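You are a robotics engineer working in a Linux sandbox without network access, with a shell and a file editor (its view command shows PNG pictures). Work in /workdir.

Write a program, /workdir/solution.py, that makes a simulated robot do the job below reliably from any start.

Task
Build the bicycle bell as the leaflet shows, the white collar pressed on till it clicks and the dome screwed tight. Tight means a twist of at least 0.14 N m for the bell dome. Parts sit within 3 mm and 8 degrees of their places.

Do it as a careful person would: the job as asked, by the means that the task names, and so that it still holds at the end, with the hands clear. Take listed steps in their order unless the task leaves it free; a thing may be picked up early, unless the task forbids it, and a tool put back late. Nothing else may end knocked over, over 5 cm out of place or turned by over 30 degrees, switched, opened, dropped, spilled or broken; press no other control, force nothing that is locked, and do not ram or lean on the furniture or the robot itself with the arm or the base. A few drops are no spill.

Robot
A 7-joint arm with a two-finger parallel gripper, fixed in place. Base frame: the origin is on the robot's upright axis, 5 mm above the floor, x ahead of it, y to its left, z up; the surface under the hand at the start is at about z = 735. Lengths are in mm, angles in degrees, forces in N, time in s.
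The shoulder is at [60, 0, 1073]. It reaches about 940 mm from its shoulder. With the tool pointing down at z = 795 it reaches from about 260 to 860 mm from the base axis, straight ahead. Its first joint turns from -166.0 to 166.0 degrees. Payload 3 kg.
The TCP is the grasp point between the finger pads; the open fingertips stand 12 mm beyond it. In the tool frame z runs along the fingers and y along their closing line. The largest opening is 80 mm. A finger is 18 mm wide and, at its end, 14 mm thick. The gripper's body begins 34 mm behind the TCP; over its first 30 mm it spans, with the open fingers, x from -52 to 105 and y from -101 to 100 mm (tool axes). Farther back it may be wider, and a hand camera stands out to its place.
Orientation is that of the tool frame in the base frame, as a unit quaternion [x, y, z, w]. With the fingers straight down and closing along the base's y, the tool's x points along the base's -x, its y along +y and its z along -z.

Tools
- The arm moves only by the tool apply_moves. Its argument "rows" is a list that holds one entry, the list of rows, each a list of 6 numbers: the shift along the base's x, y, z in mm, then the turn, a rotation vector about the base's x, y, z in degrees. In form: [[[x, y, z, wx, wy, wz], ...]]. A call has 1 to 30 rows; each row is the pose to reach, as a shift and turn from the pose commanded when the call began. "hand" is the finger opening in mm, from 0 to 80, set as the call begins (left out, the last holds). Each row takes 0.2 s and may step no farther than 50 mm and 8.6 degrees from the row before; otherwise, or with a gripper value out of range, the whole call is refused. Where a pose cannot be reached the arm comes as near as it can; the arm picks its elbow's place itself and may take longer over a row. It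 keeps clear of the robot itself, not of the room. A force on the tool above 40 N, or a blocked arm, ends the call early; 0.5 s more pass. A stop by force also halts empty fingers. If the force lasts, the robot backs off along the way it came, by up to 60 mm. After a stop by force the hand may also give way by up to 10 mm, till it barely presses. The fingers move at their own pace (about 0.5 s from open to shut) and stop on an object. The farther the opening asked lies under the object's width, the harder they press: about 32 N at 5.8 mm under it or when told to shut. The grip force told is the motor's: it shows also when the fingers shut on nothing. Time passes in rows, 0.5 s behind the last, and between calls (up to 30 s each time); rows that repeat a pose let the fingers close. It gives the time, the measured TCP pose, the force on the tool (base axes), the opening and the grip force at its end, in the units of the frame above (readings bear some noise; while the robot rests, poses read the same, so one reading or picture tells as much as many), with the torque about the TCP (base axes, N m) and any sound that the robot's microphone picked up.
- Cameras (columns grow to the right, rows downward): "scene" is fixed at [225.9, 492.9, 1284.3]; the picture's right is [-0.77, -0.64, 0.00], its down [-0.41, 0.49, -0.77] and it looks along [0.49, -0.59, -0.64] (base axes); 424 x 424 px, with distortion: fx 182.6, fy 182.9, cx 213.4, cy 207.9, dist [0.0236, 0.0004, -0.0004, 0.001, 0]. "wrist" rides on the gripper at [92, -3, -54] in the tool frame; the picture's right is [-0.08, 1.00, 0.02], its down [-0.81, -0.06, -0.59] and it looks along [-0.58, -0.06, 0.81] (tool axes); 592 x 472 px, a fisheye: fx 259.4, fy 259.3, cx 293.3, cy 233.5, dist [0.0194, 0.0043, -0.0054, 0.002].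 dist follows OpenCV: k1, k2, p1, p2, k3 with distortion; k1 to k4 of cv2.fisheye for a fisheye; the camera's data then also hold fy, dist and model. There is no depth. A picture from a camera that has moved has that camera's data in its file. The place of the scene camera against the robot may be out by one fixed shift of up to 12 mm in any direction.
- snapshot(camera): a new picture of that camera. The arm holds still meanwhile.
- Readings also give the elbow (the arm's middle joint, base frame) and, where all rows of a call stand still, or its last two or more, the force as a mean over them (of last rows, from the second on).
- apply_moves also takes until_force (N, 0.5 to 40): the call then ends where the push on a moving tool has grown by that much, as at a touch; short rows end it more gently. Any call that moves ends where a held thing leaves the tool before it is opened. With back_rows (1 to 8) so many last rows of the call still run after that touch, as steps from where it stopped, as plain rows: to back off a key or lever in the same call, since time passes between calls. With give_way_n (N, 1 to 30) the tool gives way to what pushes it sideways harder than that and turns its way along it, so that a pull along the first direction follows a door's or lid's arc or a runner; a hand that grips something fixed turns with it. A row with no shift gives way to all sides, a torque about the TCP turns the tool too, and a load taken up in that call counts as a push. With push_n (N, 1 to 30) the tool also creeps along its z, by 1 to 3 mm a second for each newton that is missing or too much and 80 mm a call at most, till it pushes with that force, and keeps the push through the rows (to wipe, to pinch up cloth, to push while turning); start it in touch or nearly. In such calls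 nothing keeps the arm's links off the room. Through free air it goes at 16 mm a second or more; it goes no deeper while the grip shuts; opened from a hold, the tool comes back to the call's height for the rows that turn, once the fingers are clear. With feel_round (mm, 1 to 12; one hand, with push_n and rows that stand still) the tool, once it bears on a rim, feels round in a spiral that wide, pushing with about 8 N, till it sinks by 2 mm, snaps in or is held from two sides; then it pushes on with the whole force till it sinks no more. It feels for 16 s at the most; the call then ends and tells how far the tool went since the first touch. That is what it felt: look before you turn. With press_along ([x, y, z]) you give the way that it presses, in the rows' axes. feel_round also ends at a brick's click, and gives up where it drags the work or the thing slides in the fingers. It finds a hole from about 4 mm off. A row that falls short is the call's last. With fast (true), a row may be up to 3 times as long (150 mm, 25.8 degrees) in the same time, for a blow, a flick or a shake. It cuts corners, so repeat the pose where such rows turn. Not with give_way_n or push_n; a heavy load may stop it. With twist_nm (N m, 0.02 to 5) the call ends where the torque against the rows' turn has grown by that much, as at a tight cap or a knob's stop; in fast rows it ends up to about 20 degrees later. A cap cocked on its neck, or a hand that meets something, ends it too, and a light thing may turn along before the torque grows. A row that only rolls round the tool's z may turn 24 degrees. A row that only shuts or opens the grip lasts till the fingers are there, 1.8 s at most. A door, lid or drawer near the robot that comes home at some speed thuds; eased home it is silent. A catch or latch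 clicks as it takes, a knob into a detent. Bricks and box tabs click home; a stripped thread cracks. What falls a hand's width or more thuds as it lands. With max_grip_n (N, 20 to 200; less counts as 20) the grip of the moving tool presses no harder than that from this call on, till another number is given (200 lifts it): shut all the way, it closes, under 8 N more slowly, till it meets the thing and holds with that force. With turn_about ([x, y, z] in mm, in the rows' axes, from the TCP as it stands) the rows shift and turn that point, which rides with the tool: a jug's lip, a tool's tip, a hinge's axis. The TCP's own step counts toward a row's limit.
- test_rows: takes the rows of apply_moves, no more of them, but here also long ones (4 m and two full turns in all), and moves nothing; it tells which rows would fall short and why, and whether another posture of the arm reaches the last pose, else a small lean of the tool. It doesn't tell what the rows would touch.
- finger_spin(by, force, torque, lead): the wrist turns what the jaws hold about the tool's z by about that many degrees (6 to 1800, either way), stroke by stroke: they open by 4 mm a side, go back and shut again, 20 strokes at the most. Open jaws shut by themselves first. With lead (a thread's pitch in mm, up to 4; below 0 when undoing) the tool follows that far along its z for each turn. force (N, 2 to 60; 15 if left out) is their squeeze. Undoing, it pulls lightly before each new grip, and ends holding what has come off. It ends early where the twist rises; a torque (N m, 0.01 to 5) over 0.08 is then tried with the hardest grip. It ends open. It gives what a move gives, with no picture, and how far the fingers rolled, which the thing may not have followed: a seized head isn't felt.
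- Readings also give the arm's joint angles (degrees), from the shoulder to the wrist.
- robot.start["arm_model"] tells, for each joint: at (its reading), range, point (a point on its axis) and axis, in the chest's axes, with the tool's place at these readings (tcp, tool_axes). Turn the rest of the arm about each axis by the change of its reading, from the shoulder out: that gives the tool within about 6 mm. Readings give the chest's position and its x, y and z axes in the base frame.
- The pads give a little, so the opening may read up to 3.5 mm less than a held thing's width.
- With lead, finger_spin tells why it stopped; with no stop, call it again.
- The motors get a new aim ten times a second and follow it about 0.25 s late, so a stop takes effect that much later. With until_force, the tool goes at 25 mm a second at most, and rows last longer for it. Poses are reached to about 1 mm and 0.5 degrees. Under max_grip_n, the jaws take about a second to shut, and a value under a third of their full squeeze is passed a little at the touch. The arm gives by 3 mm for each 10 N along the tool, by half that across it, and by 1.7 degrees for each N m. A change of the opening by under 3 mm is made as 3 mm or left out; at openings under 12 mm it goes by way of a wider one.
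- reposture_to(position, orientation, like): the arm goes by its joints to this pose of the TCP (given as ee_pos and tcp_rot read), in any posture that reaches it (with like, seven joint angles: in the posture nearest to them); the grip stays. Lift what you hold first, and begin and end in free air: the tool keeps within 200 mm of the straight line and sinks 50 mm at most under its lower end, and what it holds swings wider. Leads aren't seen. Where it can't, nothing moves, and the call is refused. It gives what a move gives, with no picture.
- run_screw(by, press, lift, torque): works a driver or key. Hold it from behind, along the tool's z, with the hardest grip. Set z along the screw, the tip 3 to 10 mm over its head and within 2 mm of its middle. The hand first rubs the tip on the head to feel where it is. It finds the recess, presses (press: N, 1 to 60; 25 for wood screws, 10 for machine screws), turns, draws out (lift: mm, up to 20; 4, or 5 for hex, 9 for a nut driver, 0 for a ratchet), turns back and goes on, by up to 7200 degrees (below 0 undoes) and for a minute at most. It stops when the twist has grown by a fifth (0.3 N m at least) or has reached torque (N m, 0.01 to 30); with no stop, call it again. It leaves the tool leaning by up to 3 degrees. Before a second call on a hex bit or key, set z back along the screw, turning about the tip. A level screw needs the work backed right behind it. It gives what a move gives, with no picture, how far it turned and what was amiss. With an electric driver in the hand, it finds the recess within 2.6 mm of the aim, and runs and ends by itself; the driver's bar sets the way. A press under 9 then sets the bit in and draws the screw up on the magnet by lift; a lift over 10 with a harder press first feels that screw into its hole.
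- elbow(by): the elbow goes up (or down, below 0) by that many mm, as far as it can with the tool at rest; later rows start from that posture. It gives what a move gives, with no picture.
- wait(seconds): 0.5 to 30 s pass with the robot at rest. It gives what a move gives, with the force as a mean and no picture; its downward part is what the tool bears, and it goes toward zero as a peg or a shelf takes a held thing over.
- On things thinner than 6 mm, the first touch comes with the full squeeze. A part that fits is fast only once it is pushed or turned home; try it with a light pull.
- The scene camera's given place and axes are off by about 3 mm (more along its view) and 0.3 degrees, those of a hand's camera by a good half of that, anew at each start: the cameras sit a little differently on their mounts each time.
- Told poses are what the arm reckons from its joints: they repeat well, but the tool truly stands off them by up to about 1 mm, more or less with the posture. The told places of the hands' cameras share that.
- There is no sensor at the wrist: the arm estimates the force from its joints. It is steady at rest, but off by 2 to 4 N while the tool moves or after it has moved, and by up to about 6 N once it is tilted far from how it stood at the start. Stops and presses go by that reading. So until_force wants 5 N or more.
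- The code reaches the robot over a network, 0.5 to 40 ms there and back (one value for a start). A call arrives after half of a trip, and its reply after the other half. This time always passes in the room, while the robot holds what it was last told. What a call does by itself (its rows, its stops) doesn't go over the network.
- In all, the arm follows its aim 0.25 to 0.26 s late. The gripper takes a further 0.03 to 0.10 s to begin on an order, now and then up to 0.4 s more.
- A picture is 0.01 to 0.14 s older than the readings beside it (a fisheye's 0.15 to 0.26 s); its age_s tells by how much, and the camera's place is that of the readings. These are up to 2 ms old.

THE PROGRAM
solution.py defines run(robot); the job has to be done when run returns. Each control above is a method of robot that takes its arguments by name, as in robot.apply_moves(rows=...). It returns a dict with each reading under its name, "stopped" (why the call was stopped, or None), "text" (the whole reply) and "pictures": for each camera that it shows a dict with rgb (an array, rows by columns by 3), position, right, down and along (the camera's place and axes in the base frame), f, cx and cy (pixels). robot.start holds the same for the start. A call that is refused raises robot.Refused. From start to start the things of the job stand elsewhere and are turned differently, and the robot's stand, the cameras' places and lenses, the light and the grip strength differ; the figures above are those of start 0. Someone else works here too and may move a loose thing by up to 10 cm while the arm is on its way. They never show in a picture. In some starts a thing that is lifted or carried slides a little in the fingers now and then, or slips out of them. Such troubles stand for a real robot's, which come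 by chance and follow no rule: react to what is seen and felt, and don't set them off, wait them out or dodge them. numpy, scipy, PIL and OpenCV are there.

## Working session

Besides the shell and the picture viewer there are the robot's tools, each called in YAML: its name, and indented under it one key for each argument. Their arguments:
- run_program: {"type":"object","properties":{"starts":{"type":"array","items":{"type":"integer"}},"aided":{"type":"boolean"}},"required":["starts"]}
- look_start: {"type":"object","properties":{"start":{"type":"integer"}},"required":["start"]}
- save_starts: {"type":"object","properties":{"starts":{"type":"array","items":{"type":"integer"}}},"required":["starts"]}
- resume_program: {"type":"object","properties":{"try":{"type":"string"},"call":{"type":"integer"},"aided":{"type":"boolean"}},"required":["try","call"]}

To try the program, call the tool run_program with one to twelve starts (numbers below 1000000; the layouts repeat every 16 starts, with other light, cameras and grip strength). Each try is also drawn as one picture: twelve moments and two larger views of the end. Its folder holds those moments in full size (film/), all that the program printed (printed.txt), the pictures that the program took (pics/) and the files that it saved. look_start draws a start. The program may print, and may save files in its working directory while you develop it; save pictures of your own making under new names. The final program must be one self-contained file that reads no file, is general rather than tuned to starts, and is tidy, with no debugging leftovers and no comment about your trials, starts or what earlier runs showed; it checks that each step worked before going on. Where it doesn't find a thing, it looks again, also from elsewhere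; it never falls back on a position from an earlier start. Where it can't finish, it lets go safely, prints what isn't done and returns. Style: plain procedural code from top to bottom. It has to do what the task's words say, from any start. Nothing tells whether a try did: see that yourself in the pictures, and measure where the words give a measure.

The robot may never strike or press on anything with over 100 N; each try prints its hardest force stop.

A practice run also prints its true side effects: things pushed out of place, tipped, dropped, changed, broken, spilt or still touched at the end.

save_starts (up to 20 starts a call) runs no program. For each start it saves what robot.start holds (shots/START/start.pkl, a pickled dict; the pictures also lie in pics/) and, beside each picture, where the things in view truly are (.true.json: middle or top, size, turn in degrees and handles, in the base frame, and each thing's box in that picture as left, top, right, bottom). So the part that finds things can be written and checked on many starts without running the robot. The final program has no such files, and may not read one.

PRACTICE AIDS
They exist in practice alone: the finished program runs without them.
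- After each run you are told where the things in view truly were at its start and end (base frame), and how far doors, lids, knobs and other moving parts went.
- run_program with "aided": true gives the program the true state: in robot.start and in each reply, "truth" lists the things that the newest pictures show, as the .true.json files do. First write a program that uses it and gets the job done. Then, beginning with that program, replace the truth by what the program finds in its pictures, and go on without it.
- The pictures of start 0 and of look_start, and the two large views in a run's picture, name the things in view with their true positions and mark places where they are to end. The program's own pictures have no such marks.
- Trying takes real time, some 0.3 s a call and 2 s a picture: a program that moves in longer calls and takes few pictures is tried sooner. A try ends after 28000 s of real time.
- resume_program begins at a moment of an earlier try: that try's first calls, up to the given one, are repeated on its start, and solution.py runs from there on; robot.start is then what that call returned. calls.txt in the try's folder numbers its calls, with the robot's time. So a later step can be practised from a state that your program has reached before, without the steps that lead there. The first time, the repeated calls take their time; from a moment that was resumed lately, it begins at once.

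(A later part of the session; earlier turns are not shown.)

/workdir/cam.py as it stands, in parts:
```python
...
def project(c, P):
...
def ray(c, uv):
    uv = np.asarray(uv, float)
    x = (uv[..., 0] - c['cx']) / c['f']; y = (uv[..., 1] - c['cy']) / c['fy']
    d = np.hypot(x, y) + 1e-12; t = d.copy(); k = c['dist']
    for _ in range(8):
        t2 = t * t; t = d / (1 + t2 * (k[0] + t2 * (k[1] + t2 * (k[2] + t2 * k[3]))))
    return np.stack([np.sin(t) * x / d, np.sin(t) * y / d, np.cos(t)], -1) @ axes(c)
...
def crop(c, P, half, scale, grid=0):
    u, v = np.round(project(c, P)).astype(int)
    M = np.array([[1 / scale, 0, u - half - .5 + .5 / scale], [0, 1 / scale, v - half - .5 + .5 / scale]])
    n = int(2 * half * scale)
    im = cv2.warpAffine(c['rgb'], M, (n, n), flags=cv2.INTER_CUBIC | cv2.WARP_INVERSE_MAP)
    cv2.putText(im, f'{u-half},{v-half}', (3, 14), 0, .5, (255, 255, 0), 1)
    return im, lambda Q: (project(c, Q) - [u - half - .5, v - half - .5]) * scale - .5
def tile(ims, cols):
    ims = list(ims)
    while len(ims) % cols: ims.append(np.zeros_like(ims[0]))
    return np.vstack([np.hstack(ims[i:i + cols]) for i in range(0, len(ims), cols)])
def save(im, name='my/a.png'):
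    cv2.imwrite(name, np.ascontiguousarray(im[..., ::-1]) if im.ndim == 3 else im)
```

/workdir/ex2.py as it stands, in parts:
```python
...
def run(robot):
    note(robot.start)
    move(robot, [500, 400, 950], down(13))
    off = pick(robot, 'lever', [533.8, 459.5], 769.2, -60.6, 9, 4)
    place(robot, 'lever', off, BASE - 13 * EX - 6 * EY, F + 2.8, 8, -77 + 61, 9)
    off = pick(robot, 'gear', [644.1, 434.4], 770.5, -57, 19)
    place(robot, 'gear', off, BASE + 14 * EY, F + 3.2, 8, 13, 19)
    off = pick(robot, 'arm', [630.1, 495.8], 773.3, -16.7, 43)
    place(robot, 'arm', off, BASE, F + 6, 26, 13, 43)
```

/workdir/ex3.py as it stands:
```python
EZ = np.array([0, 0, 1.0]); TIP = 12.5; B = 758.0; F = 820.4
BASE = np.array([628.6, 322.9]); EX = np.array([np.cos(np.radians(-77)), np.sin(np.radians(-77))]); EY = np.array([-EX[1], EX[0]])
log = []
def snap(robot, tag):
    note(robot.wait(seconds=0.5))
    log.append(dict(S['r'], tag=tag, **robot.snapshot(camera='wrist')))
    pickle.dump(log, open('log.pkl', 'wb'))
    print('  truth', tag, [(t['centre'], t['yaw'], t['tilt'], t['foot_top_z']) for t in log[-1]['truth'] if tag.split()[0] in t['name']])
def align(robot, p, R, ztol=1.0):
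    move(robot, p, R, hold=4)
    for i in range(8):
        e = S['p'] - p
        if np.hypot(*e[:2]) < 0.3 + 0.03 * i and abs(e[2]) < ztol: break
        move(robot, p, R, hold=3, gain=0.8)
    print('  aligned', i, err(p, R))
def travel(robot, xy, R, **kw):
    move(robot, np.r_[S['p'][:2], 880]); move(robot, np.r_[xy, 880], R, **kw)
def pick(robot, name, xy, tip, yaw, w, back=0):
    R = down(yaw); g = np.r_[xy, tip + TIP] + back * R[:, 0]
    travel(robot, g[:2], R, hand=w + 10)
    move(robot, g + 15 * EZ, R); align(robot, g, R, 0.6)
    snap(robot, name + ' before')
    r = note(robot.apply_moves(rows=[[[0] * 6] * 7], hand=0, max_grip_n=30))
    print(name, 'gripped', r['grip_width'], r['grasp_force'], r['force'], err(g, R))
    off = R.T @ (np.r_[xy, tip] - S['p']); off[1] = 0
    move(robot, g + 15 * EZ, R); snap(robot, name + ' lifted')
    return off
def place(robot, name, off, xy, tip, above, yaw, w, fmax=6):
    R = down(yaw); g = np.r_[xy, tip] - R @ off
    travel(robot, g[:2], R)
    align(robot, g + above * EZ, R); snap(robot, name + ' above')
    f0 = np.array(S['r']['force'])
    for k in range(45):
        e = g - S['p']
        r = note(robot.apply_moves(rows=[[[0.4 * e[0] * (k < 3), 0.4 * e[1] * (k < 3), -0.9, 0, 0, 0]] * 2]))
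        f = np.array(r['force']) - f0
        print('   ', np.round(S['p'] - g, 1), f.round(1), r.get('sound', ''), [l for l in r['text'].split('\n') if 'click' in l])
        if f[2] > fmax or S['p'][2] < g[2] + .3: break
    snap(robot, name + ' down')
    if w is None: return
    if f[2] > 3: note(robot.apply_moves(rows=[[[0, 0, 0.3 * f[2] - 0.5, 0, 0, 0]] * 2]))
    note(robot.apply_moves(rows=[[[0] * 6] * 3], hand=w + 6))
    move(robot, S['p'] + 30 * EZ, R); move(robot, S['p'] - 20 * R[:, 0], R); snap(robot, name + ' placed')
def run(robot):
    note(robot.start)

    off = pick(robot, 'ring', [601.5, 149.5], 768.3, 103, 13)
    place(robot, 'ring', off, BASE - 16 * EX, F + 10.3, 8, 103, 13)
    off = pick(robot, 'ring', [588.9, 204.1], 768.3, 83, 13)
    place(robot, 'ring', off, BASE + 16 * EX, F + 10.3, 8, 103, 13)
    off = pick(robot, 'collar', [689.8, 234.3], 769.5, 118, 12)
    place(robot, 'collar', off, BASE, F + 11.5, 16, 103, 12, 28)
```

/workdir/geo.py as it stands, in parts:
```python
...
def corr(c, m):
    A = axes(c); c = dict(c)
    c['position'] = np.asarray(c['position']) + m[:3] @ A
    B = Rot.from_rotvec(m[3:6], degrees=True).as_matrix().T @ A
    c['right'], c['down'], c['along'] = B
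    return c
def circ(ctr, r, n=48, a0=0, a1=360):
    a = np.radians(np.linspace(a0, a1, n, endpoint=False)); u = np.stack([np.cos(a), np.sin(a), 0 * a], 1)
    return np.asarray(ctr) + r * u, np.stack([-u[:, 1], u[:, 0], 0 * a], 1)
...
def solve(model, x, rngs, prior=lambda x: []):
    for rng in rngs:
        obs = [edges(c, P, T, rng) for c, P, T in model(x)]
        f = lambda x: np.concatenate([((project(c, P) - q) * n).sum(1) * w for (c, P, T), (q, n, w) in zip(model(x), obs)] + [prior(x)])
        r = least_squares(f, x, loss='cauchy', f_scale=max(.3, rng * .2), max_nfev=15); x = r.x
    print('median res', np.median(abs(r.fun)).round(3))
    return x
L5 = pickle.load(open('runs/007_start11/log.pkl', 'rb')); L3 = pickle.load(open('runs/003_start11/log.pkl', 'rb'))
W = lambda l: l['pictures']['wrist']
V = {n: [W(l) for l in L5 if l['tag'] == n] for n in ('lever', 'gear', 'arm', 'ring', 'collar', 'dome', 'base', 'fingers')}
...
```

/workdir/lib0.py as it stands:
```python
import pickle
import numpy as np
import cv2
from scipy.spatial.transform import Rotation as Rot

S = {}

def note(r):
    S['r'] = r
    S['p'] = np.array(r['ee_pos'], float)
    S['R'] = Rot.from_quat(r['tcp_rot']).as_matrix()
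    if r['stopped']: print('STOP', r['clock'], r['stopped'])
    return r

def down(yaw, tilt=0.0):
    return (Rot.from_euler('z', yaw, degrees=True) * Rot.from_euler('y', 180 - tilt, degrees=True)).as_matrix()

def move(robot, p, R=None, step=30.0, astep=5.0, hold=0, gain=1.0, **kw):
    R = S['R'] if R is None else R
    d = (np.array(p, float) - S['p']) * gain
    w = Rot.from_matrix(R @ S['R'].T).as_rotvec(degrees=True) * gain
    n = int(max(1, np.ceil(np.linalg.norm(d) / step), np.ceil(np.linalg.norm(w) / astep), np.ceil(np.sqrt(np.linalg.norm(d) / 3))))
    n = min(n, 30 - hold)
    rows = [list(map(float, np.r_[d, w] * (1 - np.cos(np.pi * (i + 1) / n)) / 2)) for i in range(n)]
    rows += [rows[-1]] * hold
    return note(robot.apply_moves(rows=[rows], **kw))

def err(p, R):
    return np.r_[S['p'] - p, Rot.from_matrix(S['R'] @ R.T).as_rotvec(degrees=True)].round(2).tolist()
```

View /workdir/my/a.png

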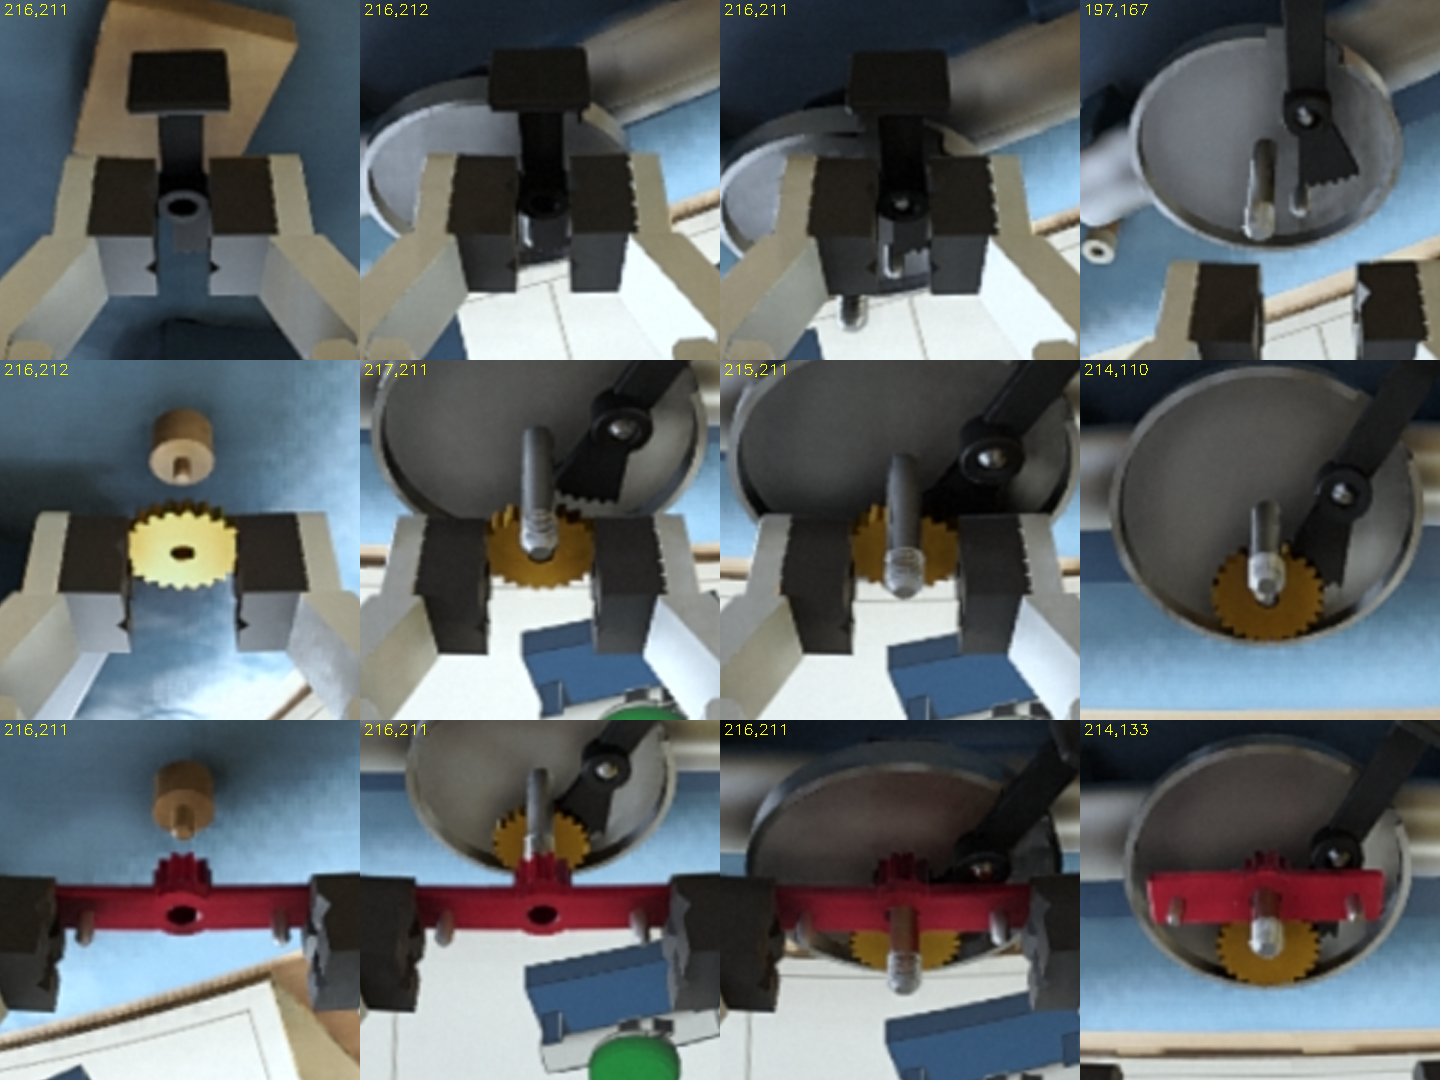

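resume_program:
  try: "008_start11"
  call: 133
  aided: true

```text
start 11: the program ran to its end; ended at 289 s after 132 calls; force stops 0; side effects: none; picture: runs/009_start11/film.png
truly, at the start (base frame, mm): thumb lever middle [532.0, 466.0, 772.0], turned -122.0 degrees; gear wheel middle [644.0, 434.0, 770.0], turned -78.0 degrees; striker arm middle [631.0, 495.0, 775.0], turned -107.0 degrees; bell dome middle [732.0, 149.0, 769.0], turned -141.0 degrees; bell stand middle [629.0, 322.0, 802.0], turned -77.0 degrees; bell kit board middle [619.0, 320.0, 770.0], turned -77.0 degrees
truly, at the end (base frame, mm): thumb lever middle [614.0, 337.0, 826.0], turned -76.0 degrees; gear wheel middle [643.0, 326.0, 823.0], turned -8.0 degrees; striker arm middle [629.0, 322.0, 828.0], turned -77.0 degrees; striker ring middle [633.0, 307.0, 832.0], turned -66.0 degrees; striker ring middle [625.0, 338.0, 832.0], turned 112.0 degrees; retaining collar middle [629.0, 323.0, 834.0], turned -4.0 degrees; bell dome middle [732.0, 149.0, 769.0], turned -141.0 degrees; bell stand middle [629.0, 323.0, 802.0], turned -77.0 degrees; bell kit board middle [619.0, 320.0, 770.0], turned -77.0 degrees; bell leaflet middle [866.0, 314.0, 879.0], turned -76.0 degrees
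0, [784.0, 788.0])]
  aligned 4 [0.05, -0.28, -0.1, 0.09, -0.07, 0.49]
  truth ring above [([632.0, 307.0, 841.0], -65.0, 0, [839.0, 843.0]), ([625.0, 339.0, 832.0], 112.0, 3, [829.0, 834.0])]
    [-0.1 -0.4  6.8] [0.  0.2 0.3]  []
    [0.2 0.5 5.6] [-0.3  0.1  0.3]  []
    [-0.1  0.1  5.1] [-0.4  0.3  0.3]  []
    [-0.2  0.4  4.2] [-0.2  0.3  0.5]  []
    [-0.1  0.3  3.3] [-0.2  0.5  0.5]  []
    [-0.1  0.6  2.1] [-0.1  0.2  0.3]  []
    [-0.2  0.4  1. ] [0.  0.1 0.6]  []
    [-0.2  0.4  1.1] [0.  0.1 0.6]  []
    [0.  0.5 0.2] [-0.2  0.1  0.4]  []
  truth ring down [([632.0, 307.0, 833.0], -65.0, 0, [831.0, 835.0]), ([625.0, 338.0, 832.0], 112.0, 2, [829.0, 834.0])]
  truth ring placed [([633.0, 307.0, 832.0], -66.0, 0, [830.0, 834.0]), ([625.0, 338.0, 832.0], 112.0, 0, [830.0, 834.0])]
  aligned 3 [0.3, -0.2, 0.1, 0.35, -0.08, -0.1]
  truth collar before [([690.0, 234.0, 772.0], 13.0, 0, [768.0, 775.0])]
collar gripped 10.6 27.2 [-0.3, -0.7, -0.4] [0.3, -0.2, 0.1, 0.35, -0.08, -0.1]
  truth collar lifted [([690.0, 234.0, 786.0], 13.0, 1, [782.0, 789.0])]
  aligned 5 [0.13, 0.41, 0.1, -0.11, 0.23, 0.07]
  truth collar above [([629.0, 323.0, 850.0], -2.0, 1, [847.0, 854.0])]
    [ 0.   0.5 15.2] [0.  0.  0.4]  []
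    [-0.2 -0.6 14.2] [0.4 0.3 0.6]  []
    [-0.2 -0.5 13.4] [0.3 0.1 0.7]  []
    [ 0.3  0.1 12.8] [-0.1 -0.9  1.7]  []
    [ 0.1  0.2 11.2] [ 0.  -1.   1.2]  []
    [ 0.2  0.1 10.2] [ 0.2 -0.2  1.3]  []
    [ 0.2  0.1 10.2] [ 0.1 -0.2  1.3]  []
    [0.1 0.1 8.8] [-0.1 -0.2  1.6]  []
    [0.2 0.  7.9] [-0.1 -0.4  1.6]  []
    [0.  0.  6.8] [-0.4 -0.2  2. ]  []
    [0.1 0.  5.9] [-0.2 -0.4  1.6]  []
    [0.4 0.  4.7] [-0.2 -0.5  1.6]  []
    [ 0.1 -0.1  3.8] [-0.4 -0.4  1.8]  []
    [0.1 0.  4. ] [-0.3 -0.3  1.8]  []
    [0.1 0.1 2.6] [-0.4  0.   1.8]  []
    [0.3 0.  1.4] [-0.3  0.1  1.9]  []
    [0.3 0.1 1.1] [-0.5 -0.2  3. ]  []
    [0.3 0.  1. ] [-0.7 -0.3  4.2]  []
    [0.3 0.1 1. ] [-1.5 -0.7  6. ]  []
    [0.3 0.1 1. ] [-2.2 -1.2  7.9]  []
    [0.3 0.1 0.9] [-3.  -1.7  9.9]  []
    [0.3 0.1 0.9] [-3.8 -2.1 11.8]  []
    [0.3 0.1 0.9] [-4.7 -2.6 13.7]  []
    [0.3 0.1 0.9] [-4.6 -2.5 13.8]  []
    [ 0.2 -0.2  0.9] [-5.3 -2.9 15.7]  []
    [ 0.3 -0.1  0.9] [-6.2 -3.3 17.6]  []
    [ 0.3 -0.1  0.8] [-6.9 -3.8 19.5]  []
    [ 0.3 -0.1  0.7] [-7.5 -4.2 21.4]  []
    [ 0.1  0.  -0.7] [-7.7 -4.5 21.3]  []
  truth collar down [([629.0, 323.0, 834.0], -2.0, 0, [830.0, 838.0])]
  truth collar placed [([629.0, 323.0, 834.0], -4.0, 0, [831.0, 838.0])]
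```

```bash
cd /workdir
python - <<'E'
s=open('ex2.py').read()
s=s[:s.index("    move(robot, [500")]+'''
    R = down(103); g = np.r_[BASE, F + 17 + TIP]
    move(robot, g + 20 * EZ, R, hand=7.5, hold=4); print(S['r']['grip_width'])
    align(robot, g + 10 * EZ, R); move(robot, g + 3 * EZ, R, hold=3)
    snap(robot, 'collar pre')
    f0 = np.array(S['r']['force'])
    for k in range(20):
        r = note(robot.apply_moves(rows=[[[0, 0, -1, 0, 0, 0]] * 2]))
        f = np.array(r['force']) - f0
        print('   ', np.round(S['p'] - g, 1), f.round(1), {k: v for k, v in r.items() if k not in robot.start and k not in log[0]})
        if f[2] > 33: break
    snap(robot, 'collar pressed')
    move(robot, g + 40 * EZ, R)
    snap(robot, 'collar after')
'''
s=s.replace("note(robot.start)","note(robot.wait(seconds=0.5))")
open('ex3.py','w').write(s)
E
cat lib0.py ex3.py > solution.py; tail -2 runs/009_start11/calls.txt
```

```text
264 289.1 s wait
265 289.1 s snapshot
```

resume_program:
  try: "009_start11"
  call: 265
  aided: true

```text
start 11: the program ran to its end; ended at 320 s after 33 calls; force stops 0; side effects: none; picture: runs/010_start11/film.png
truly, at the start (base frame, mm): thumb lever middle [532.0, 466.0, 772.0], turned -122.0 degrees; gear wheel middle [644.0, 434.0, 770.0], turned -78.0 degrees; striker arm middle [631.0, 495.0, 775.0], turned -107.0 degrees; bell dome middle [732.0, 149.0, 769.0], turned -141.0 degrees; bell stand middle [629.0, 322.0, 802.0], turned -77.0 degrees; bell kit board middle [619.0, 320.0, 770.0], turned -77.0 degrees
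truly, at the end (base frame, mm): thumb lever middle [614.0, 337.0, 826.0], turned -76.0 degrees; gear wheel middle [643.0, 326.0, 823.0], turned -8.0 degrees; striker arm middle [629.0, 323.0, 828.0], turned -77.0 degrees; striker ring middle [633.0, 307.0, 832.0], turned -66.0 degrees; striker ring middle [625.0, 338.0, 832.0], turned 112.0 degrees; retaining collar middle [629.0, 323.0, 834.0], turned -2.0 degrees; bell dome middle [732.0, 149.0, 769.0], turned -141.0 degrees; bell stand middle [629.0, 323.0, 802.0], turned -77.0 degrees; bell kit board middle [619.0, 320.0, 770.0], turned -77.0 degrees; bell leaflet middle [866.0, 314.0, 879.0], turned -76.0 degrees
6.8
  aligned 2 [0.2, 0.2, -0.8, -0.39, -0.13, -0.18]
  truth collar pre [([629.0, 323.0, 834.0], -4.0, 0, [831.0, 838.0])]
    [-0.5  0.5  2.4] [-0.1  0.   0. ] {"joints allow a turn about the tool's z of": [220.0, -160.0]}
    [-0.3  0.6  1.4] [-0.2  0.   0.2] {"joints allow a turn about the tool's z of": [220.0, -160.0]}
    [-0.4  0.6  0.6] [-0.5  0.1  0.2] {"joints allow a turn about the tool's z of": [220.0, -160.0]}
    [-0.3  0.7  0.2] [-0.4  0.1  1.5] {"joints allow a turn about the tool's z of": [220.0, -160.0]}
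    [-0.4  0.4  0.2] [-1.7 -1.1  4.5] {"joints allow a turn about the tool's z of": [220.0, -160.0]}
    [-0.2  0.8  0.2] [-0.9  0.   4. ] {"joints allow a turn about the tool's z of": [220.0, -160.0]}
    [-0.3  0.8  0.2] [-0.7  0.8  5.7] {"joints allow a turn about the tool's z of": [220.0, -160.0]}
    [-0.2  0.8  0.2] [-1.3  0.4  7.6] {"joints allow a turn about the tool's z of": [220.0, -160.0]}
    [-0.2  0.8  0.2] [-2.   0.   9.5] {"joints allow a turn about the tool's z of": [220.0, -160.0]}
    [-0.1  0.8  0.1] [-2.7 -0.5 11.4] {"joints allow a turn about the tool's z of": [220.0, -160.0]}
    [0.  0.8 0.1] [-3.4 -0.9 13.3] {"joints allow a turn about the tool's z of": [220.0, -160.0]}
    [0.  0.8 0.1] [-4.2 -1.3 15.3] {"joints allow a turn about the tool's z of": [220.0, -160.0]}
    [0.1 0.9 0.1] [-5.  -1.7 17.1] {"joints allow a turn about the tool's z of": [220.0, -160.0]}
    [0.2 0.7 0.1] [-5.8 -2.2 19. ] {"joints allow a turn about the tool's z of": [220.0, -160.0]}
    [0.2 0.7 0.1] [-6.6 -2.6 21. ] {"joints allow a turn about the tool's z of": [220.0, -160.0]}
    [0.2 0.7 0. ] [-7.4 -3.1 22.9] {"joints allow a turn about the tool's z of": [220.0, -160.0]}
    [0.3 0.8 0. ] [-8.2 -3.5 24.8] {"joints allow a turn about the tool's z of": [220.0, -160.0]}
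    [0.3 0.8 0. ] [-8.8 -3.8 26.7] {"joints allow a turn about the tool's z of": [220.0, -160.0]}
    [0.6 0.9 0. ] [-9.  -3.9 28.5] {"joints allow a turn about the tool's z of": [220.0, -160.0]}
    [0.7 0.8 0. ] [-10.   -5.   30.5] {"joints allow a turn about the tool's z of": [220.0, -160.0]}
  truth collar pressed [([629.0, 323.0, 834.0], -2.0, 1, [830.0, 838.0])]
  truth collar after [([629.0, 323.0, 834.0], -2.0, 0, [831.0, 838.0])]
```

```bash
cd /workdir; grep -i -c click runs/009_start11/printed.txt; python - <<'E'
from geo import *
ims=[]
for run in ('009','010'):
  L=pickle.load(open(f'runs/{run}_start11/log.pkl','rb'))
  for l in L:
    if 'collar' in l['tag']: print(l['tag'],[(k,l[k]) for k in l if k not in L5[0]],l['force'],l['ee_pos'])
    if l['tag'] in ('collar above','collar down','collar placed','collar pre','collar pressed','ring above','ring placed'):
        R=Rot.from_quat(l['tcp_rot']).as_matrix()
        ims.append(crop(W(l),[629,322,832] if 'placed' in l['tag'] else np.array(l['ee_pos'])+R@[4,0,12],60,3)[0])
save(tile(ims[:1]+ims[2:],4))
E
```

```text
0
collar before [] [-0.2, -0.6, -0.5] [690.1, 234.1, 782.1]
collar lifted [] [-0.3, -0.4, -1.1] [689.7, 234.3, 796.0]
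collar above [] [0.5, -0.6, -1.0] [628.8, 323.0, 860.6]
collar down [] [-7.1, -4.9, 20.3] [628.8, 322.7, 843.8]
collar placed [] [0.5, -2.1, 0.2] [623.9, 342.2, 870.0]
collar pre [] [0.4, -0.1, 1.5] [628.3, 323.4, 853.4]
collar pressed [] [-8.4, -4.4, 31.4] [629.5, 324.1, 849.8]
collar after [] [-0.2, 0.2, -0.3] [626.9, 321.8, 873.3]
```

View /workdir/my/a.png

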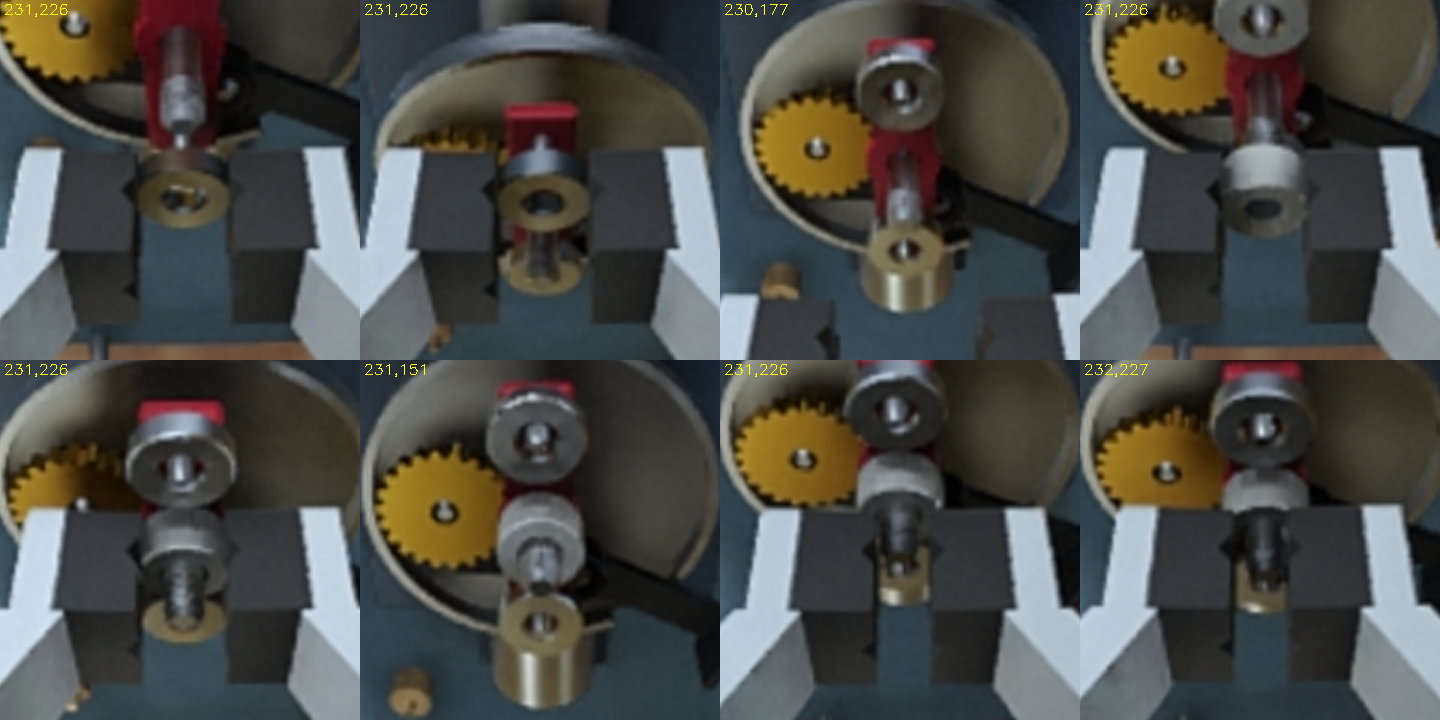

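```bash
cd /workdir; python - <<'E'
s=open('lib0.py').read()
s=s.replace("    if r['stopped']: print","""    known = ('clock', 'ee_pos', 'tcp_rot', 'force', 'wrist_torque', 'grip_width', 'grasp_force', 'joint', 'elbow', 'chest')
    extra = [l for l in r['text'].split('\\n') if not l.startswith(known)]
    if extra: print('EXTRA', r['clock'], extra, [k for k in r if not k.startswith(known)])
    if r['stopped']: print""")
open('lib0.py','w').write(s)
s=open('ex2.py').read()
s=s[:s.index("    move(robot, [500")]+'''
    R = down(103); g = np.r_[BASE, F + 11.5 + TIP]
    f0 = np.array(S['r']['force'])
    move(robot, g + 3 * EZ, R)
    for k in range(22):
        r = note(robot.apply_moves(rows=[[[0, 0, -1, 0, 0, 0]] * 2], max_grip_n=200, hand=0))
        f = np.array(r['force']) - f0
        print('   ', np.round(S['p'] - g, 1), f.round(1), r['grasp_force'], r['grip_width'])
        if f[2] > 30: break
    snap(robot, 'collar pressed')
    note(robot.apply_moves(rows=[[[0, 0, 14, 0, 0, 0]] * 2])); print(S['p'] - g, S['r']['force'])
    for k in range(5):
        r = note(robot.apply_moves(rows=[[[0, 0, 1, 0, 0, 0]] * 2])); print(S['p'] - g, S['r']['force'])
'''
s=s.replace("note(robot.start)","note(robot.wait(seconds=0.5))")
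open('ex3.py','w').write(s)
E
cat lib0.py ex3.py > solution.py; grep snapshot runs/009_start11/calls.txt | tail -4
```

```text
218 242.6 s snapshot
228 255.5 s snapshot
259 283.0 s snapshot
265 289.1 s snapshot
```

resume_program:
  try: "009_start11"
  call: 228
  aided: true

```text
start 11: the program ran to its end; ended at 280 s after 27 calls; force stops 0; side effects: ringer base is still touched; ringer rotor is still touched; picture: runs/011_start11/film.png
truly, at the start (base frame, mm): thumb lever middle [532.0, 466.0, 772.0], turned -122.0 degrees; gear wheel middle [644.0, 434.0, 770.0], turned -78.0 degrees; striker arm middle [631.0, 495.0, 775.0], turned -107.0 degrees; bell dome middle [732.0, 149.0, 769.0], turned -141.0 degrees; bell stand middle [629.0, 322.0, 802.0], turned -77.0 degrees; bell kit board middle [619.0, 320.0, 770.0], turned -77.0 degrees
truly, at the end (base frame, mm): thumb lever middle [614.0, 344.0, 826.0], turned -76.0 degrees; gear wheel middle [642.0, 333.0, 823.0], turned -8.0 degrees; striker arm middle [629.0, 330.0, 829.0], turned -70.0 degrees; striker ring middle [589.0, 205.0, 770.0], turned -86.0 degrees; striker ring middle [601.0, 187.0, 760.0], turned 114.0 degrees; retaining collar middle [690.0, 235.0, 772.0], turned 13.0 degrees; bell dome middle [732.0, 150.0, 769.0], turned -141.0 degrees; bell stand middle [629.0, 330.0, 802.0], turned -77.0 degrees; bell kit board middle [619.0, 322.0, 770.0], turned -77.0 degrees; bell leaflet middle [866.0, 314.0, 879.0], turned -76.0 degrees
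EXTRA 255.8 ['mean force: [-0.59, -0.94, 0.46]'] ['stopped', 'text', 'mean force', 'truth', 'pictures']
    [ 2.2 -4.8  3.2] [  0.  -11.8   3.7] 20.5 0.0
    [ 2.3 -4.8  3.1] [ -0.8 -12.2   5.5] 20.7 0.0
    [ 2.3 -4.7  3.1] [ -1.4 -12.7   7.5] 20.4 0.0
    [ 2.4 -4.7  3. ] [ -0.5 -10.9   8.8] 20.7 0.0
    [ 2.4 -4.7  3. ] [ -1.5 -11.5  10.8] 21.0 0.0
    [ 2.5 -4.6  3. ] [ -2.3 -11.9  12.6] 20.6 0.0
    [ 2.5 -4.6  2.9] [ -2.9 -12.3  14.6] 20.6 0.0
    [ 2.6 -4.5  2.9] [ -3.6 -12.7  16.4] 20.4 0.0
    [ 2.7 -4.3  3. ] [ -2.1 -13.3  18. ] 21.0 0.0
    [ 2.8 -4.2  2.9] [ -2.9 -13.8  19.7] 20.7 0.0
    [ 2.9 -4.1  2.9] [ -3.6 -14.1  21.7] 20.7 0.0
    [ 3.1 -4.1  2.9] [ -3.1 -13.9  21.6] 20.6 0.0
    [ 3.2 -4.   2.8] [ -4.2 -14.5  23.5] 20.9 0.0
    [ 3.3 -3.8  3.1] [ -5.2 -15.1  25.6] 20.7 0.0
    [ 3.4 -3.8  3.1] [ -4.4 -13.3  26.8] 20.8 0.0
    [ 3.4 -3.7  3.1] [ -5.1 -13.9  28.7] 20.7 0.0
    [ 3.5 -3.7  3.1] [ -5.9 -14.3  30.6] 20.9 0.0
EXTRA 274.2 ['mean force: [-6.42, -15.2, 31.08]'] ['stopped', 'text', 'mean force', 'truth', 'pictures']
  truth collar pressed [([690.0, 235.0, 772.0], 13.0, 0, [768.0, 775.0])]
[ 3.6 -3.6  3.4] [3.2, -9.8, 6.9]
[ 3.4 -3.6  3.4] [3.9, -9.4, 4.6]
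[ 3.2 -3.6  3.5] [4.3, -9.2, 2.7]
[ 2.5 -3.8  3.4] [4.2, -9.3, 1.4]
[ 2.4 -3.8  3.4] [2.6, -10.2, 0.0]
[ 2.3 -3.8  3.5] [3.1, -9.8, -1.7]
```

```bash
cd /workdir; ls runs/011_start11 runs/011_start11/film | tr '\n' ' '; diff <(head -228 runs/009_start11/calls.txt) <(head -228 runs/011_start11/calls.txt) | head -12; python -c "
from PIL import Image
i=Image.open('runs/011_start11/film.png'); print(i.size); i.resize((i.width*2//3,i.height*2//3)).save('my/a.png')"
```

```text
runs/011_start11: calls.txt film film.png log.pkl pics printed.txt solution.py  runs/011_start11/film: 00_146s.png 01_155s.png 02_165s.png 03_174s.png 04_183s.png 05_194s.png 06_215s.png 07_227s.png 08_240s.png 09_252s.png 10_266s.png 11_280s.png 147,228c147,228
< 147 166.8 s apply_moves
< 148 168.9 s apply_moves
< 149 169.9 s wait
< 150 169.9 s snapshot
< 151 170.8 s apply_moves
< 152 171.7 s apply_moves
< 153 172.6 s apply_moves
< 154 173.5 s apply_moves
< 155 174.4 s apply_moves
< 156 175.3 s apply_moves
< 157 176.3 s apply_moves
(1280, 1000)
```

View /workdir/my/a.png

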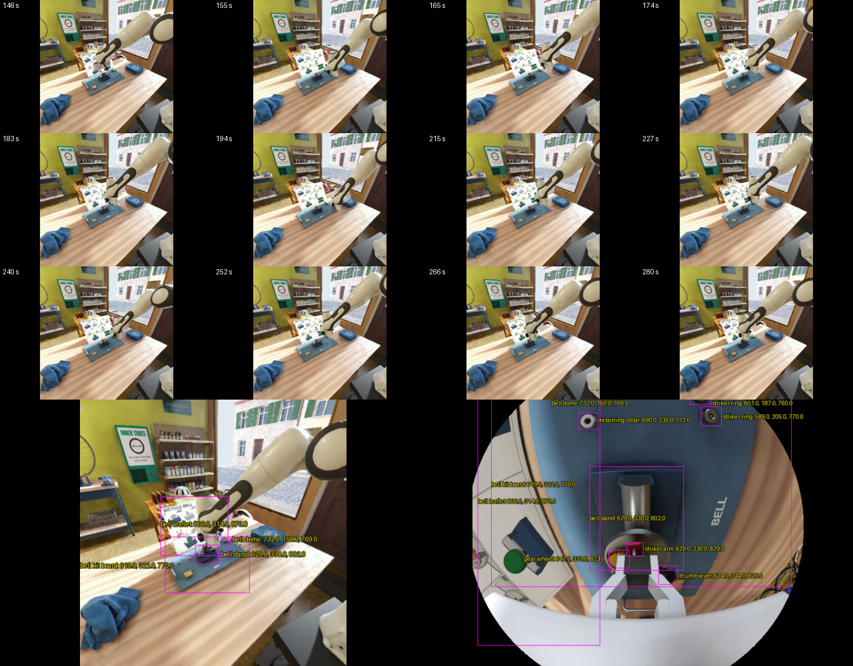

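```bash
cd /workdir
python - <<'E'
from geo import *
x0=np.load('my/m11b.npy')
cs=[corr(c,x0) for c in V['dome']]
for c in cs: c['lin']=c['rgb'].astype(np.float32)/255
def near(c,p,half): 
    d=np.asarray(p[:2])-c['position'][:2]; a=np.degrees(np.arctan2(d[1],d[0]))+180; return a-half,a+half
x=solve(lambda x:[(c,)+circ(x[:3],x[3],40,*near(c,[732,149],45)) for c in cs[1:]],np.array([732,149,758,29.]),[4,3,2],lambda x:[(x[3]-29)*3])
print(x)
im=np.full((600,800,3),255,np.uint8)
for c,col in zip(cs,[(255,0,0),(0,150,0),(0,0,255),(200,0,200),(0,150,150),(0,0,0)]):
    g=c['rgb'].astype(float); m=((g[...,1]-np.maximum(g[...,0],g[...,2]))>3).astype(np.uint8)
    ct=max(cv2.findContours(m,0,1)[0],key=lambda k:cv2.pointPolygonTest(k,tuple(project(c,x[:3]+[0,0,10])),True))
    for d in ray(c,cv2.convexHull(ct)[:,0].astype(float)):
        z=np.linspace(-2,28,60); P=c['position']+d*((758+z-c['position'][2])/d[2])[:,None]
        r=np.hypot(*(P[:,:2]-x[:2]).T)
        cv2.polylines(im,[np.c_[r*20,560-z*20].astype(np.int32)],False,col)
for k in range(0,40,5): cv2.line(im,(k*20,0),(k*20,600),(180,180,180)); cv2.line(im,(0,560-k*20),(800,560-k*20),(180,180,180))
save(im)
E
```

```text
median res 0.137
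[732.05 149.4  758.56  29.07]
```

View /workdir/my/a.png

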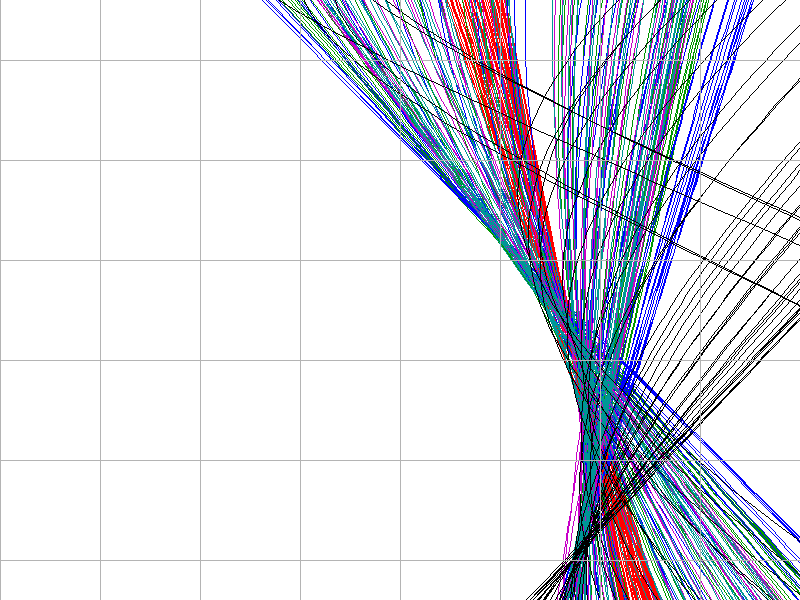

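```bash
cd /workdir; python - <<'E'
s=open('lib0.py').read()
s=s.replace("'elbow', 'chest')","'elbow', 'chest', 'mean force')")
open('lib0.py','w').write(s)
s=open('ex2.py').read()
s=s.replace("        print('   ', np.round(S['p'] - g, 1), f.round(1), r.get('sound', ''), [l for l in r['text'].split('\\n') if 'click' in l])","        if f[2] > 2.5: print('   ', r['clock'], np.round(S['p'] - g, 1), f.round(1))")
s=s.replace("    snap(robot, name + ' before')\n","").replace("; snap(robot, name + ' lifted')","").replace("    print('  aligned', i, err(p, R))\n","")
s+='''
    off = pick(robot, 'ring', [601.5, 149.5], 768.3, 103, 13)
    place(robot, 'ring', off, BASE - 16 * EX, F + 10.3, 8, 103, 13)
    off = pick(robot, 'ring', [588.9, 204.1], 768.3, 83, 13)
    place(robot, 'ring', off, BASE + 16 * EX, F + 10.3, 8, 103, 13)
    off = pick(robot, 'collar', [689.8, 234.3], 770.5, 118, 12)
    place(robot, 'collar', off, BASE, F + 11.5, 17, 103, 12, 28)
    off = pick(robot, 'dome', [732.0, 149.4], 761, 103, 58)
    def tr(robot, xy, R, **kw):
        move(robot, np.r_[S['p'][:2], 885]); move(robot, np.r_[xy, 885], R, **kw)
    place(robot, 'dome', off, BASE, F + 3, 20, 28, None, 4)
    for stroke in range(12):
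        for k in range(5):
            r = note(robot.apply_moves(rows=[[[0, 0, 0, 0, 0, -a] for a in (4, 8, 12, 16, 20, 20)]], twist_nm=0.25))
            print(stroke, np.round(S['p'] - np.r_[BASE, F + 3 + TIP], 1), r['force'], r['wrist_torque'], r['joint angles'][6])
            if r['stopped']: break
        snap(robot, 'dome s')
        note(robot.apply_moves(rows=[[[0, 0, 0.3 * r['force'][2], 0, 0, 0]] * 2]))
        note(robot.apply_moves(rows=[[[0] * 6] * 3], hand=68))
        if r['stopped']: break
        align(robot, np.r_[BASE, S['p'][2]], down(28))
        note(robot.apply_moves(rows=[[[0] * 6] * 7], hand=0))
        note(robot.apply_moves(rows=[[[0, 0, -1.3, 0, 0, 0]] * 2]))
    move(robot, S['p'] + 50 * EZ); snap(robot, 'dome placed')
'''
open('ex3.py','w').write(s)
E
cat lib0.py ex3.py > solution.py
```

```text
(no output)
```

run_program:
  starts: [11]
  aided: true

```text
start 11: the program ran to its end; ended at 331 s after 282 calls; force stops 0; side effects: none; picture: runs/012_start11/film.png
truly, at the start (base frame, mm): thumb lever middle [532.0, 466.0, 772.0], turned -122.0 degrees; gear wheel middle [644.0, 434.0, 770.0], turned -78.0 degrees; striker arm middle [631.0, 495.0, 775.0], turned -107.0 degrees; bell dome middle [732.0, 149.0, 769.0], turned -141.0 degrees; bell stand middle [629.0, 322.0, 802.0], turned -77.0 degrees; bell kit board middle [619.0, 320.0, 770.0], turned -77.0 degrees
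truly, at the end (base frame, mm): thumb lever middle [613.0, 337.0, 826.0], turned -76.0 degrees; retaining collar middle [714.0, 231.0, 762.0], turned 98.0 degrees; bell dome middle [629.0, 323.0, 839.0], turned 24.0 degrees; bell stand middle [629.0, 323.0, 802.0], turned -77.0 degrees; bell kit board middle [619.0, 320.0, 770.0], turned -77.0 degrees; bell leaflet middle [866.0, 314.0, 879.0], turned -76.0 degrees
834.0])]
  truth ring placed [([633.0, 307.0, 832.0], -66.0, 0, [830.0, 834.0]), ([626.0, 338.0, 832.0], 112.0, 0, [830.0, 834.0])]
collar gripped 10.6 27.3 [-0.1, 0.0, -0.4] [0.1, -0.2, -0.3, 0.06, 0.1, 0.25]
EXTRA 225.9 ['stopped in row 5: the held thing left the tool; the commanded pose is now the measured one'] ['stopped', 'text', 'stopped in row 5', 'truth', 'pictures']
STOP 225.9 stopped in row 5: the held thing left the tool; the commanded pose is now the measured one
  truth collar above [([714.0, 231.0, 762.0], 98.0, 180, [758.0, 765.0])]
    240.1 [ 0.1  0.1 13.2] [-0.3 -0.5  4.8]
    241.0 [ 0.1  0.1 13.2] [-0.3 -0.4  4.8]
    241.9 [ 0.2  0.1 13.2] [-1.  -0.9  6.8]
    242.9 [ 0.3  0.2 13.2] [-1.6 -1.3  8.5]
    243.8 [ 0.2  0.2 13.2] [-0.7  0.2  9.9]
    244.7 [ 0.3  0.2 13.2] [-1.4 -0.2 11.9]
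    245.6 [ 0.3  0.2 13.2] [-2.3 -0.7 13.6]
    246.5 [ 0.3  0.2 13.2] [-3.  -1.1 15.7]
    247.4 [ 0.3  0.2 13.2] [-3.8 -1.5 17.7]
    248.3 [ 0.3  0.2 13.2] [-4.6 -2.  19.5]
    249.2 [ 0.3  0.2 13.2] [-4.5 -2.  19.4]
    250.1 [ 0.3  0.2 13.2] [-2.9 -2.4 20.8]
    251.1 [ 0.3  0.2 13.2] [-3.6 -2.8 22.8]
    252.0 [ 0.4  0.2 13.2] [-4.3 -3.3 24.6]
    252.9 [ 0.4  0.2 13.2] [-5.1 -3.8 26.5]
    253.8 [ 0.4  0.2 13.2] [-5.8 -4.2 28.4]
  truth collar down [([714.0, 231.0, 762.0], 98.0, 180, [758.0, 765.0])]
  truth collar placed [([714.0, 231.0, 762.0], 98.0, 180, [758.0, 765.0])]
dome gripped 57.0 26.9 [-1.2, -1.0, 0.4] [-0.3, 0.1, 0.1, 0.14, 0.18, -0.18]
  truth dome above [([629.0, 323.0, 852.0], 144.0, 0, [841.0, 863.0])]
    300.4 [0.4 0.3 8. ] [-1.1 -0.6  4.2]
  truth dome down [([629.0, 323.0, 840.0], 144.0, 0, [828.0, 851.0])]
0 [0.5 0.2 8.1] [3.0, -1.1, 3.6] [-0.24, 0.0, 0.41] 19.2
0 [0.5 0.1 8.1] [2.8, -1.3, 4.1] [0.0, -0.08, 0.27] 37.3
0 [0.4 0.1 8. ] [3.3, -1.2, 4.1] [-0.16, -0.04, 0.24] 55.5
0 [0.3 0.  8. ] [1.5, -0.7, 4.4] [-0.03, 0.02, 0.31] 73.6
0 [0.2 0.  7.9] [0.3, -0.4, 4.1] [-0.14, 0.13, 0.42] 91.6
  truth dome s [([629.0, 323.0, 839.0], 44.0, 0, [828.0, 850.0])]
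EXTRA 325.1 ['stopped in row 6: the torque grew by the amount asked; the commanded pose is now the measured one'] ['stopped', 'text', 'stopped in row 6', 'truth', 'pictures']
STOP 325.1 stopped in row 6: the torque grew by the amount asked; the commanded pose is now the measured one
1 [0.1 0.  8.2] [-0.2, -0.2, 0.2] [0.17, -0.07, 0.33] 19.2
  truth dome s [([629.0, 323.0, 839.0], 24.0, 0, [828.0, 850.0])]
  truth dome placed [([629.0, 323.0, 839.0], 24.0, 0, [828.0, 850.0])]
```

```bash
cd /workdir; sed -n '/collar gripped/,$p' runs/012_start11/printed.txt | head -56
```

```text
collar gripped 10.6 27.3 [-0.1, 0.0, -0.4] [0.1, -0.2, -0.3, 0.06, 0.1, 0.25]
EXTRA 225.9 ['stopped in row 5: the held thing left the tool; the commanded pose is now the measured one'] ['stopped', 'text', 'stopped in row 5', 'truth', 'pictures']
STOP 225.9 stopped in row 5: the held thing left the tool; the commanded pose is now the measured one
  truth collar above [([714.0, 231.0, 762.0], 98.0, 180, [758.0, 765.0])]
    240.1 [ 0.1  0.1 13.2] [-0.3 -0.5  4.8]
    241.0 [ 0.1  0.1 13.2] [-0.3 -0.4  4.8]
    241.9 [ 0.2  0.1 13.2] [-1.  -0.9  6.8]
    242.9 [ 0.3  0.2 13.2] [-1.6 -1.3  8.5]
    243.8 [ 0.2  0.2 13.2] [-0.7  0.2  9.9]
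    244.7 [ 0.3  0.2 13.2] [-1.4 -0.2 11.9]
    245.6 [ 0.3  0.2 13.2] [-2.3 -0.7 13.6]
    246.5 [ 0.3  0.2 13.2] [-3.  -1.1 15.7]
    247.4 [ 0.3  0.2 13.2] [-3.8 -1.5 17.7]
    248.3 [ 0.3  0.2 13.2] [-4.6 -2.  19.5]
    249.2 [ 0.3  0.2 13.2] [-4.5 -2.  19.4]
    250.1 [ 0.3  0.2 13.2] [-2.9 -2.4 20.8]
    251.1 [ 0.3  0.2 13.2] [-3.6 -2.8 22.8]
    252.0 [ 0.4  0.2 13.2] [-4.3 -3.3 24.6]
    252.9 [ 0.4  0.2 13.2] [-5.1 -3.8 26.5]
    253.8 [ 0.4  0.2 13.2] [-5.8 -4.2 28.4]
  truth collar down [([714.0, 231.0, 762.0], 98.0, 180, [758.0, 765.0])]
  truth collar placed [([714.0, 231.0, 762.0], 98.0, 180, [758.0, 765.0])]
dome gripped 57.0 26.9 [-1.2, -1.0, 0.4] [-0.3, 0.1, 0.1, 0.14, 0.18, -0.18]
  truth dome above [([629.0, 323.0, 852.0], 144.0, 0, [841.0, 863.0])]
    300.4 [0.4 0.3 8. ] [-1.1 -0.6  4.2]
  truth dome down [([629.0, 323.0, 840.0], 144.0, 0, [828.0, 851.0])]
0 [0.5 0.2 8.1] [3.0, -1.1, 3.6] [-0.24, 0.0, 0.41] 19.2
0 [0.5 0.1 8.1] [2.8, -1.3, 4.1] [0.0, -0.08, 0.27] 37.3
0 [0.4 0.1 8. ] [3.3, -1.2, 4.1] [-0.16, -0.04, 0.24] 55.5
0 [0.3 0.  8. ] [1.5, -0.7, 4.4] [-0.03, 0.02, 0.31] 73.6
0 [0.2 0.  7.9] [0.3, -0.4, 4.1] [-0.14, 0.13, 0.42] 91.6
  truth dome s [([629.0, 323.0, 839.0], 44.0, 0, [828.0, 850.0])]
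EXTRA 325.1 ['stopped in row 6: the torque grew by the amount asked; the commanded pose is now the measured one'] ['stopped', 'text', 'stopped in row 6', 'truth', 'pictures']
STOP 325.1 stopped in row 6: the torque grew by the amount asked; the commanded pose is now the measured one
1 [0.1 0.  8.2] [-0.2, -0.2, 0.2] [0.17, -0.07, 0.33] 19.2
  truth dome s [([629.0, 323.0, 839.0], 24.0, 0, [828.0, 850.0])]
  truth dome placed [([629.0, 323.0, 839.0], 24.0, 0, [828.0, 850.0])]
```

```bash
cd /workdir
python - <<'E'
s=open('ex3.py').read()
s=s[:s.index("    off = pick(robot, 'lever'")]+'''
    off = pick(robot, 'arm', [630.1, 495.8], 773.3, -16.7, 43)
    place(robot, 'arm', off, BASE, F + 6, 26, 13, 43)
    off = pick(robot, 'collar', [689.8, 234.3], 770.5, 118, 12)
    note(robot.apply_moves(rows=[[[0] * 6] * 3], hand=0, max_grip_n=200)); print(S['r']['grasp_force'])
    place(robot, 'collar', off, BASE, F + 11.5, 17, 103, 12, 28)
    off = pick(robot, 'dome', [732.0, 149.4], 761, 103, 58)
    place(robot, 'dome', off, BASE, F + 3, 20, 28, None, 4)
    def tr():
        t = robot.snapshot(camera='wrist')['truth']
        return [(k['yaw'], k['foot_top_z'][0]) for k in t if k['name'] in ('bell dome', 'bell stand')]
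    for stroke in range(14):
        out = [S['r']['wrist_torque'][2]]
        for k in range(10):
            r = note(robot.apply_moves(rows=[[[0, 0, 0, 0, 0, -a] for a in (5, 10, 10, 10)]]))
            out.append(r['wrist_torque'][2])
        p = np.round(S['p'] - np.r_[BASE, F + 3 + TIP], 1)
        note(robot.apply_moves(rows=[[[0] * 6] * 3], hand=68))
        print(stroke, out, 'open', S['r']['wrist_torque'][2], p, r['force'][2], tr())
        align(robot, np.r_[BASE, p[2] + F + 3 + TIP], down(28))
        note(robot.apply_moves(rows=[[[0] * 6] * 7], hand=0))
        note(robot.apply_moves(rows=[[[0, 0, -1.3, 0, 0, 0]] * 2]))
    note(robot.apply_moves(rows=[[[0] * 6] * 3], hand=68))
    move(robot, S['p'] + 50 * EZ); snap(robot, 'dome placed')
'''
open('ex4.py','w').write(s)
E
cat lib0.py ex4.py > solution.py
```

```text
(no output)
```

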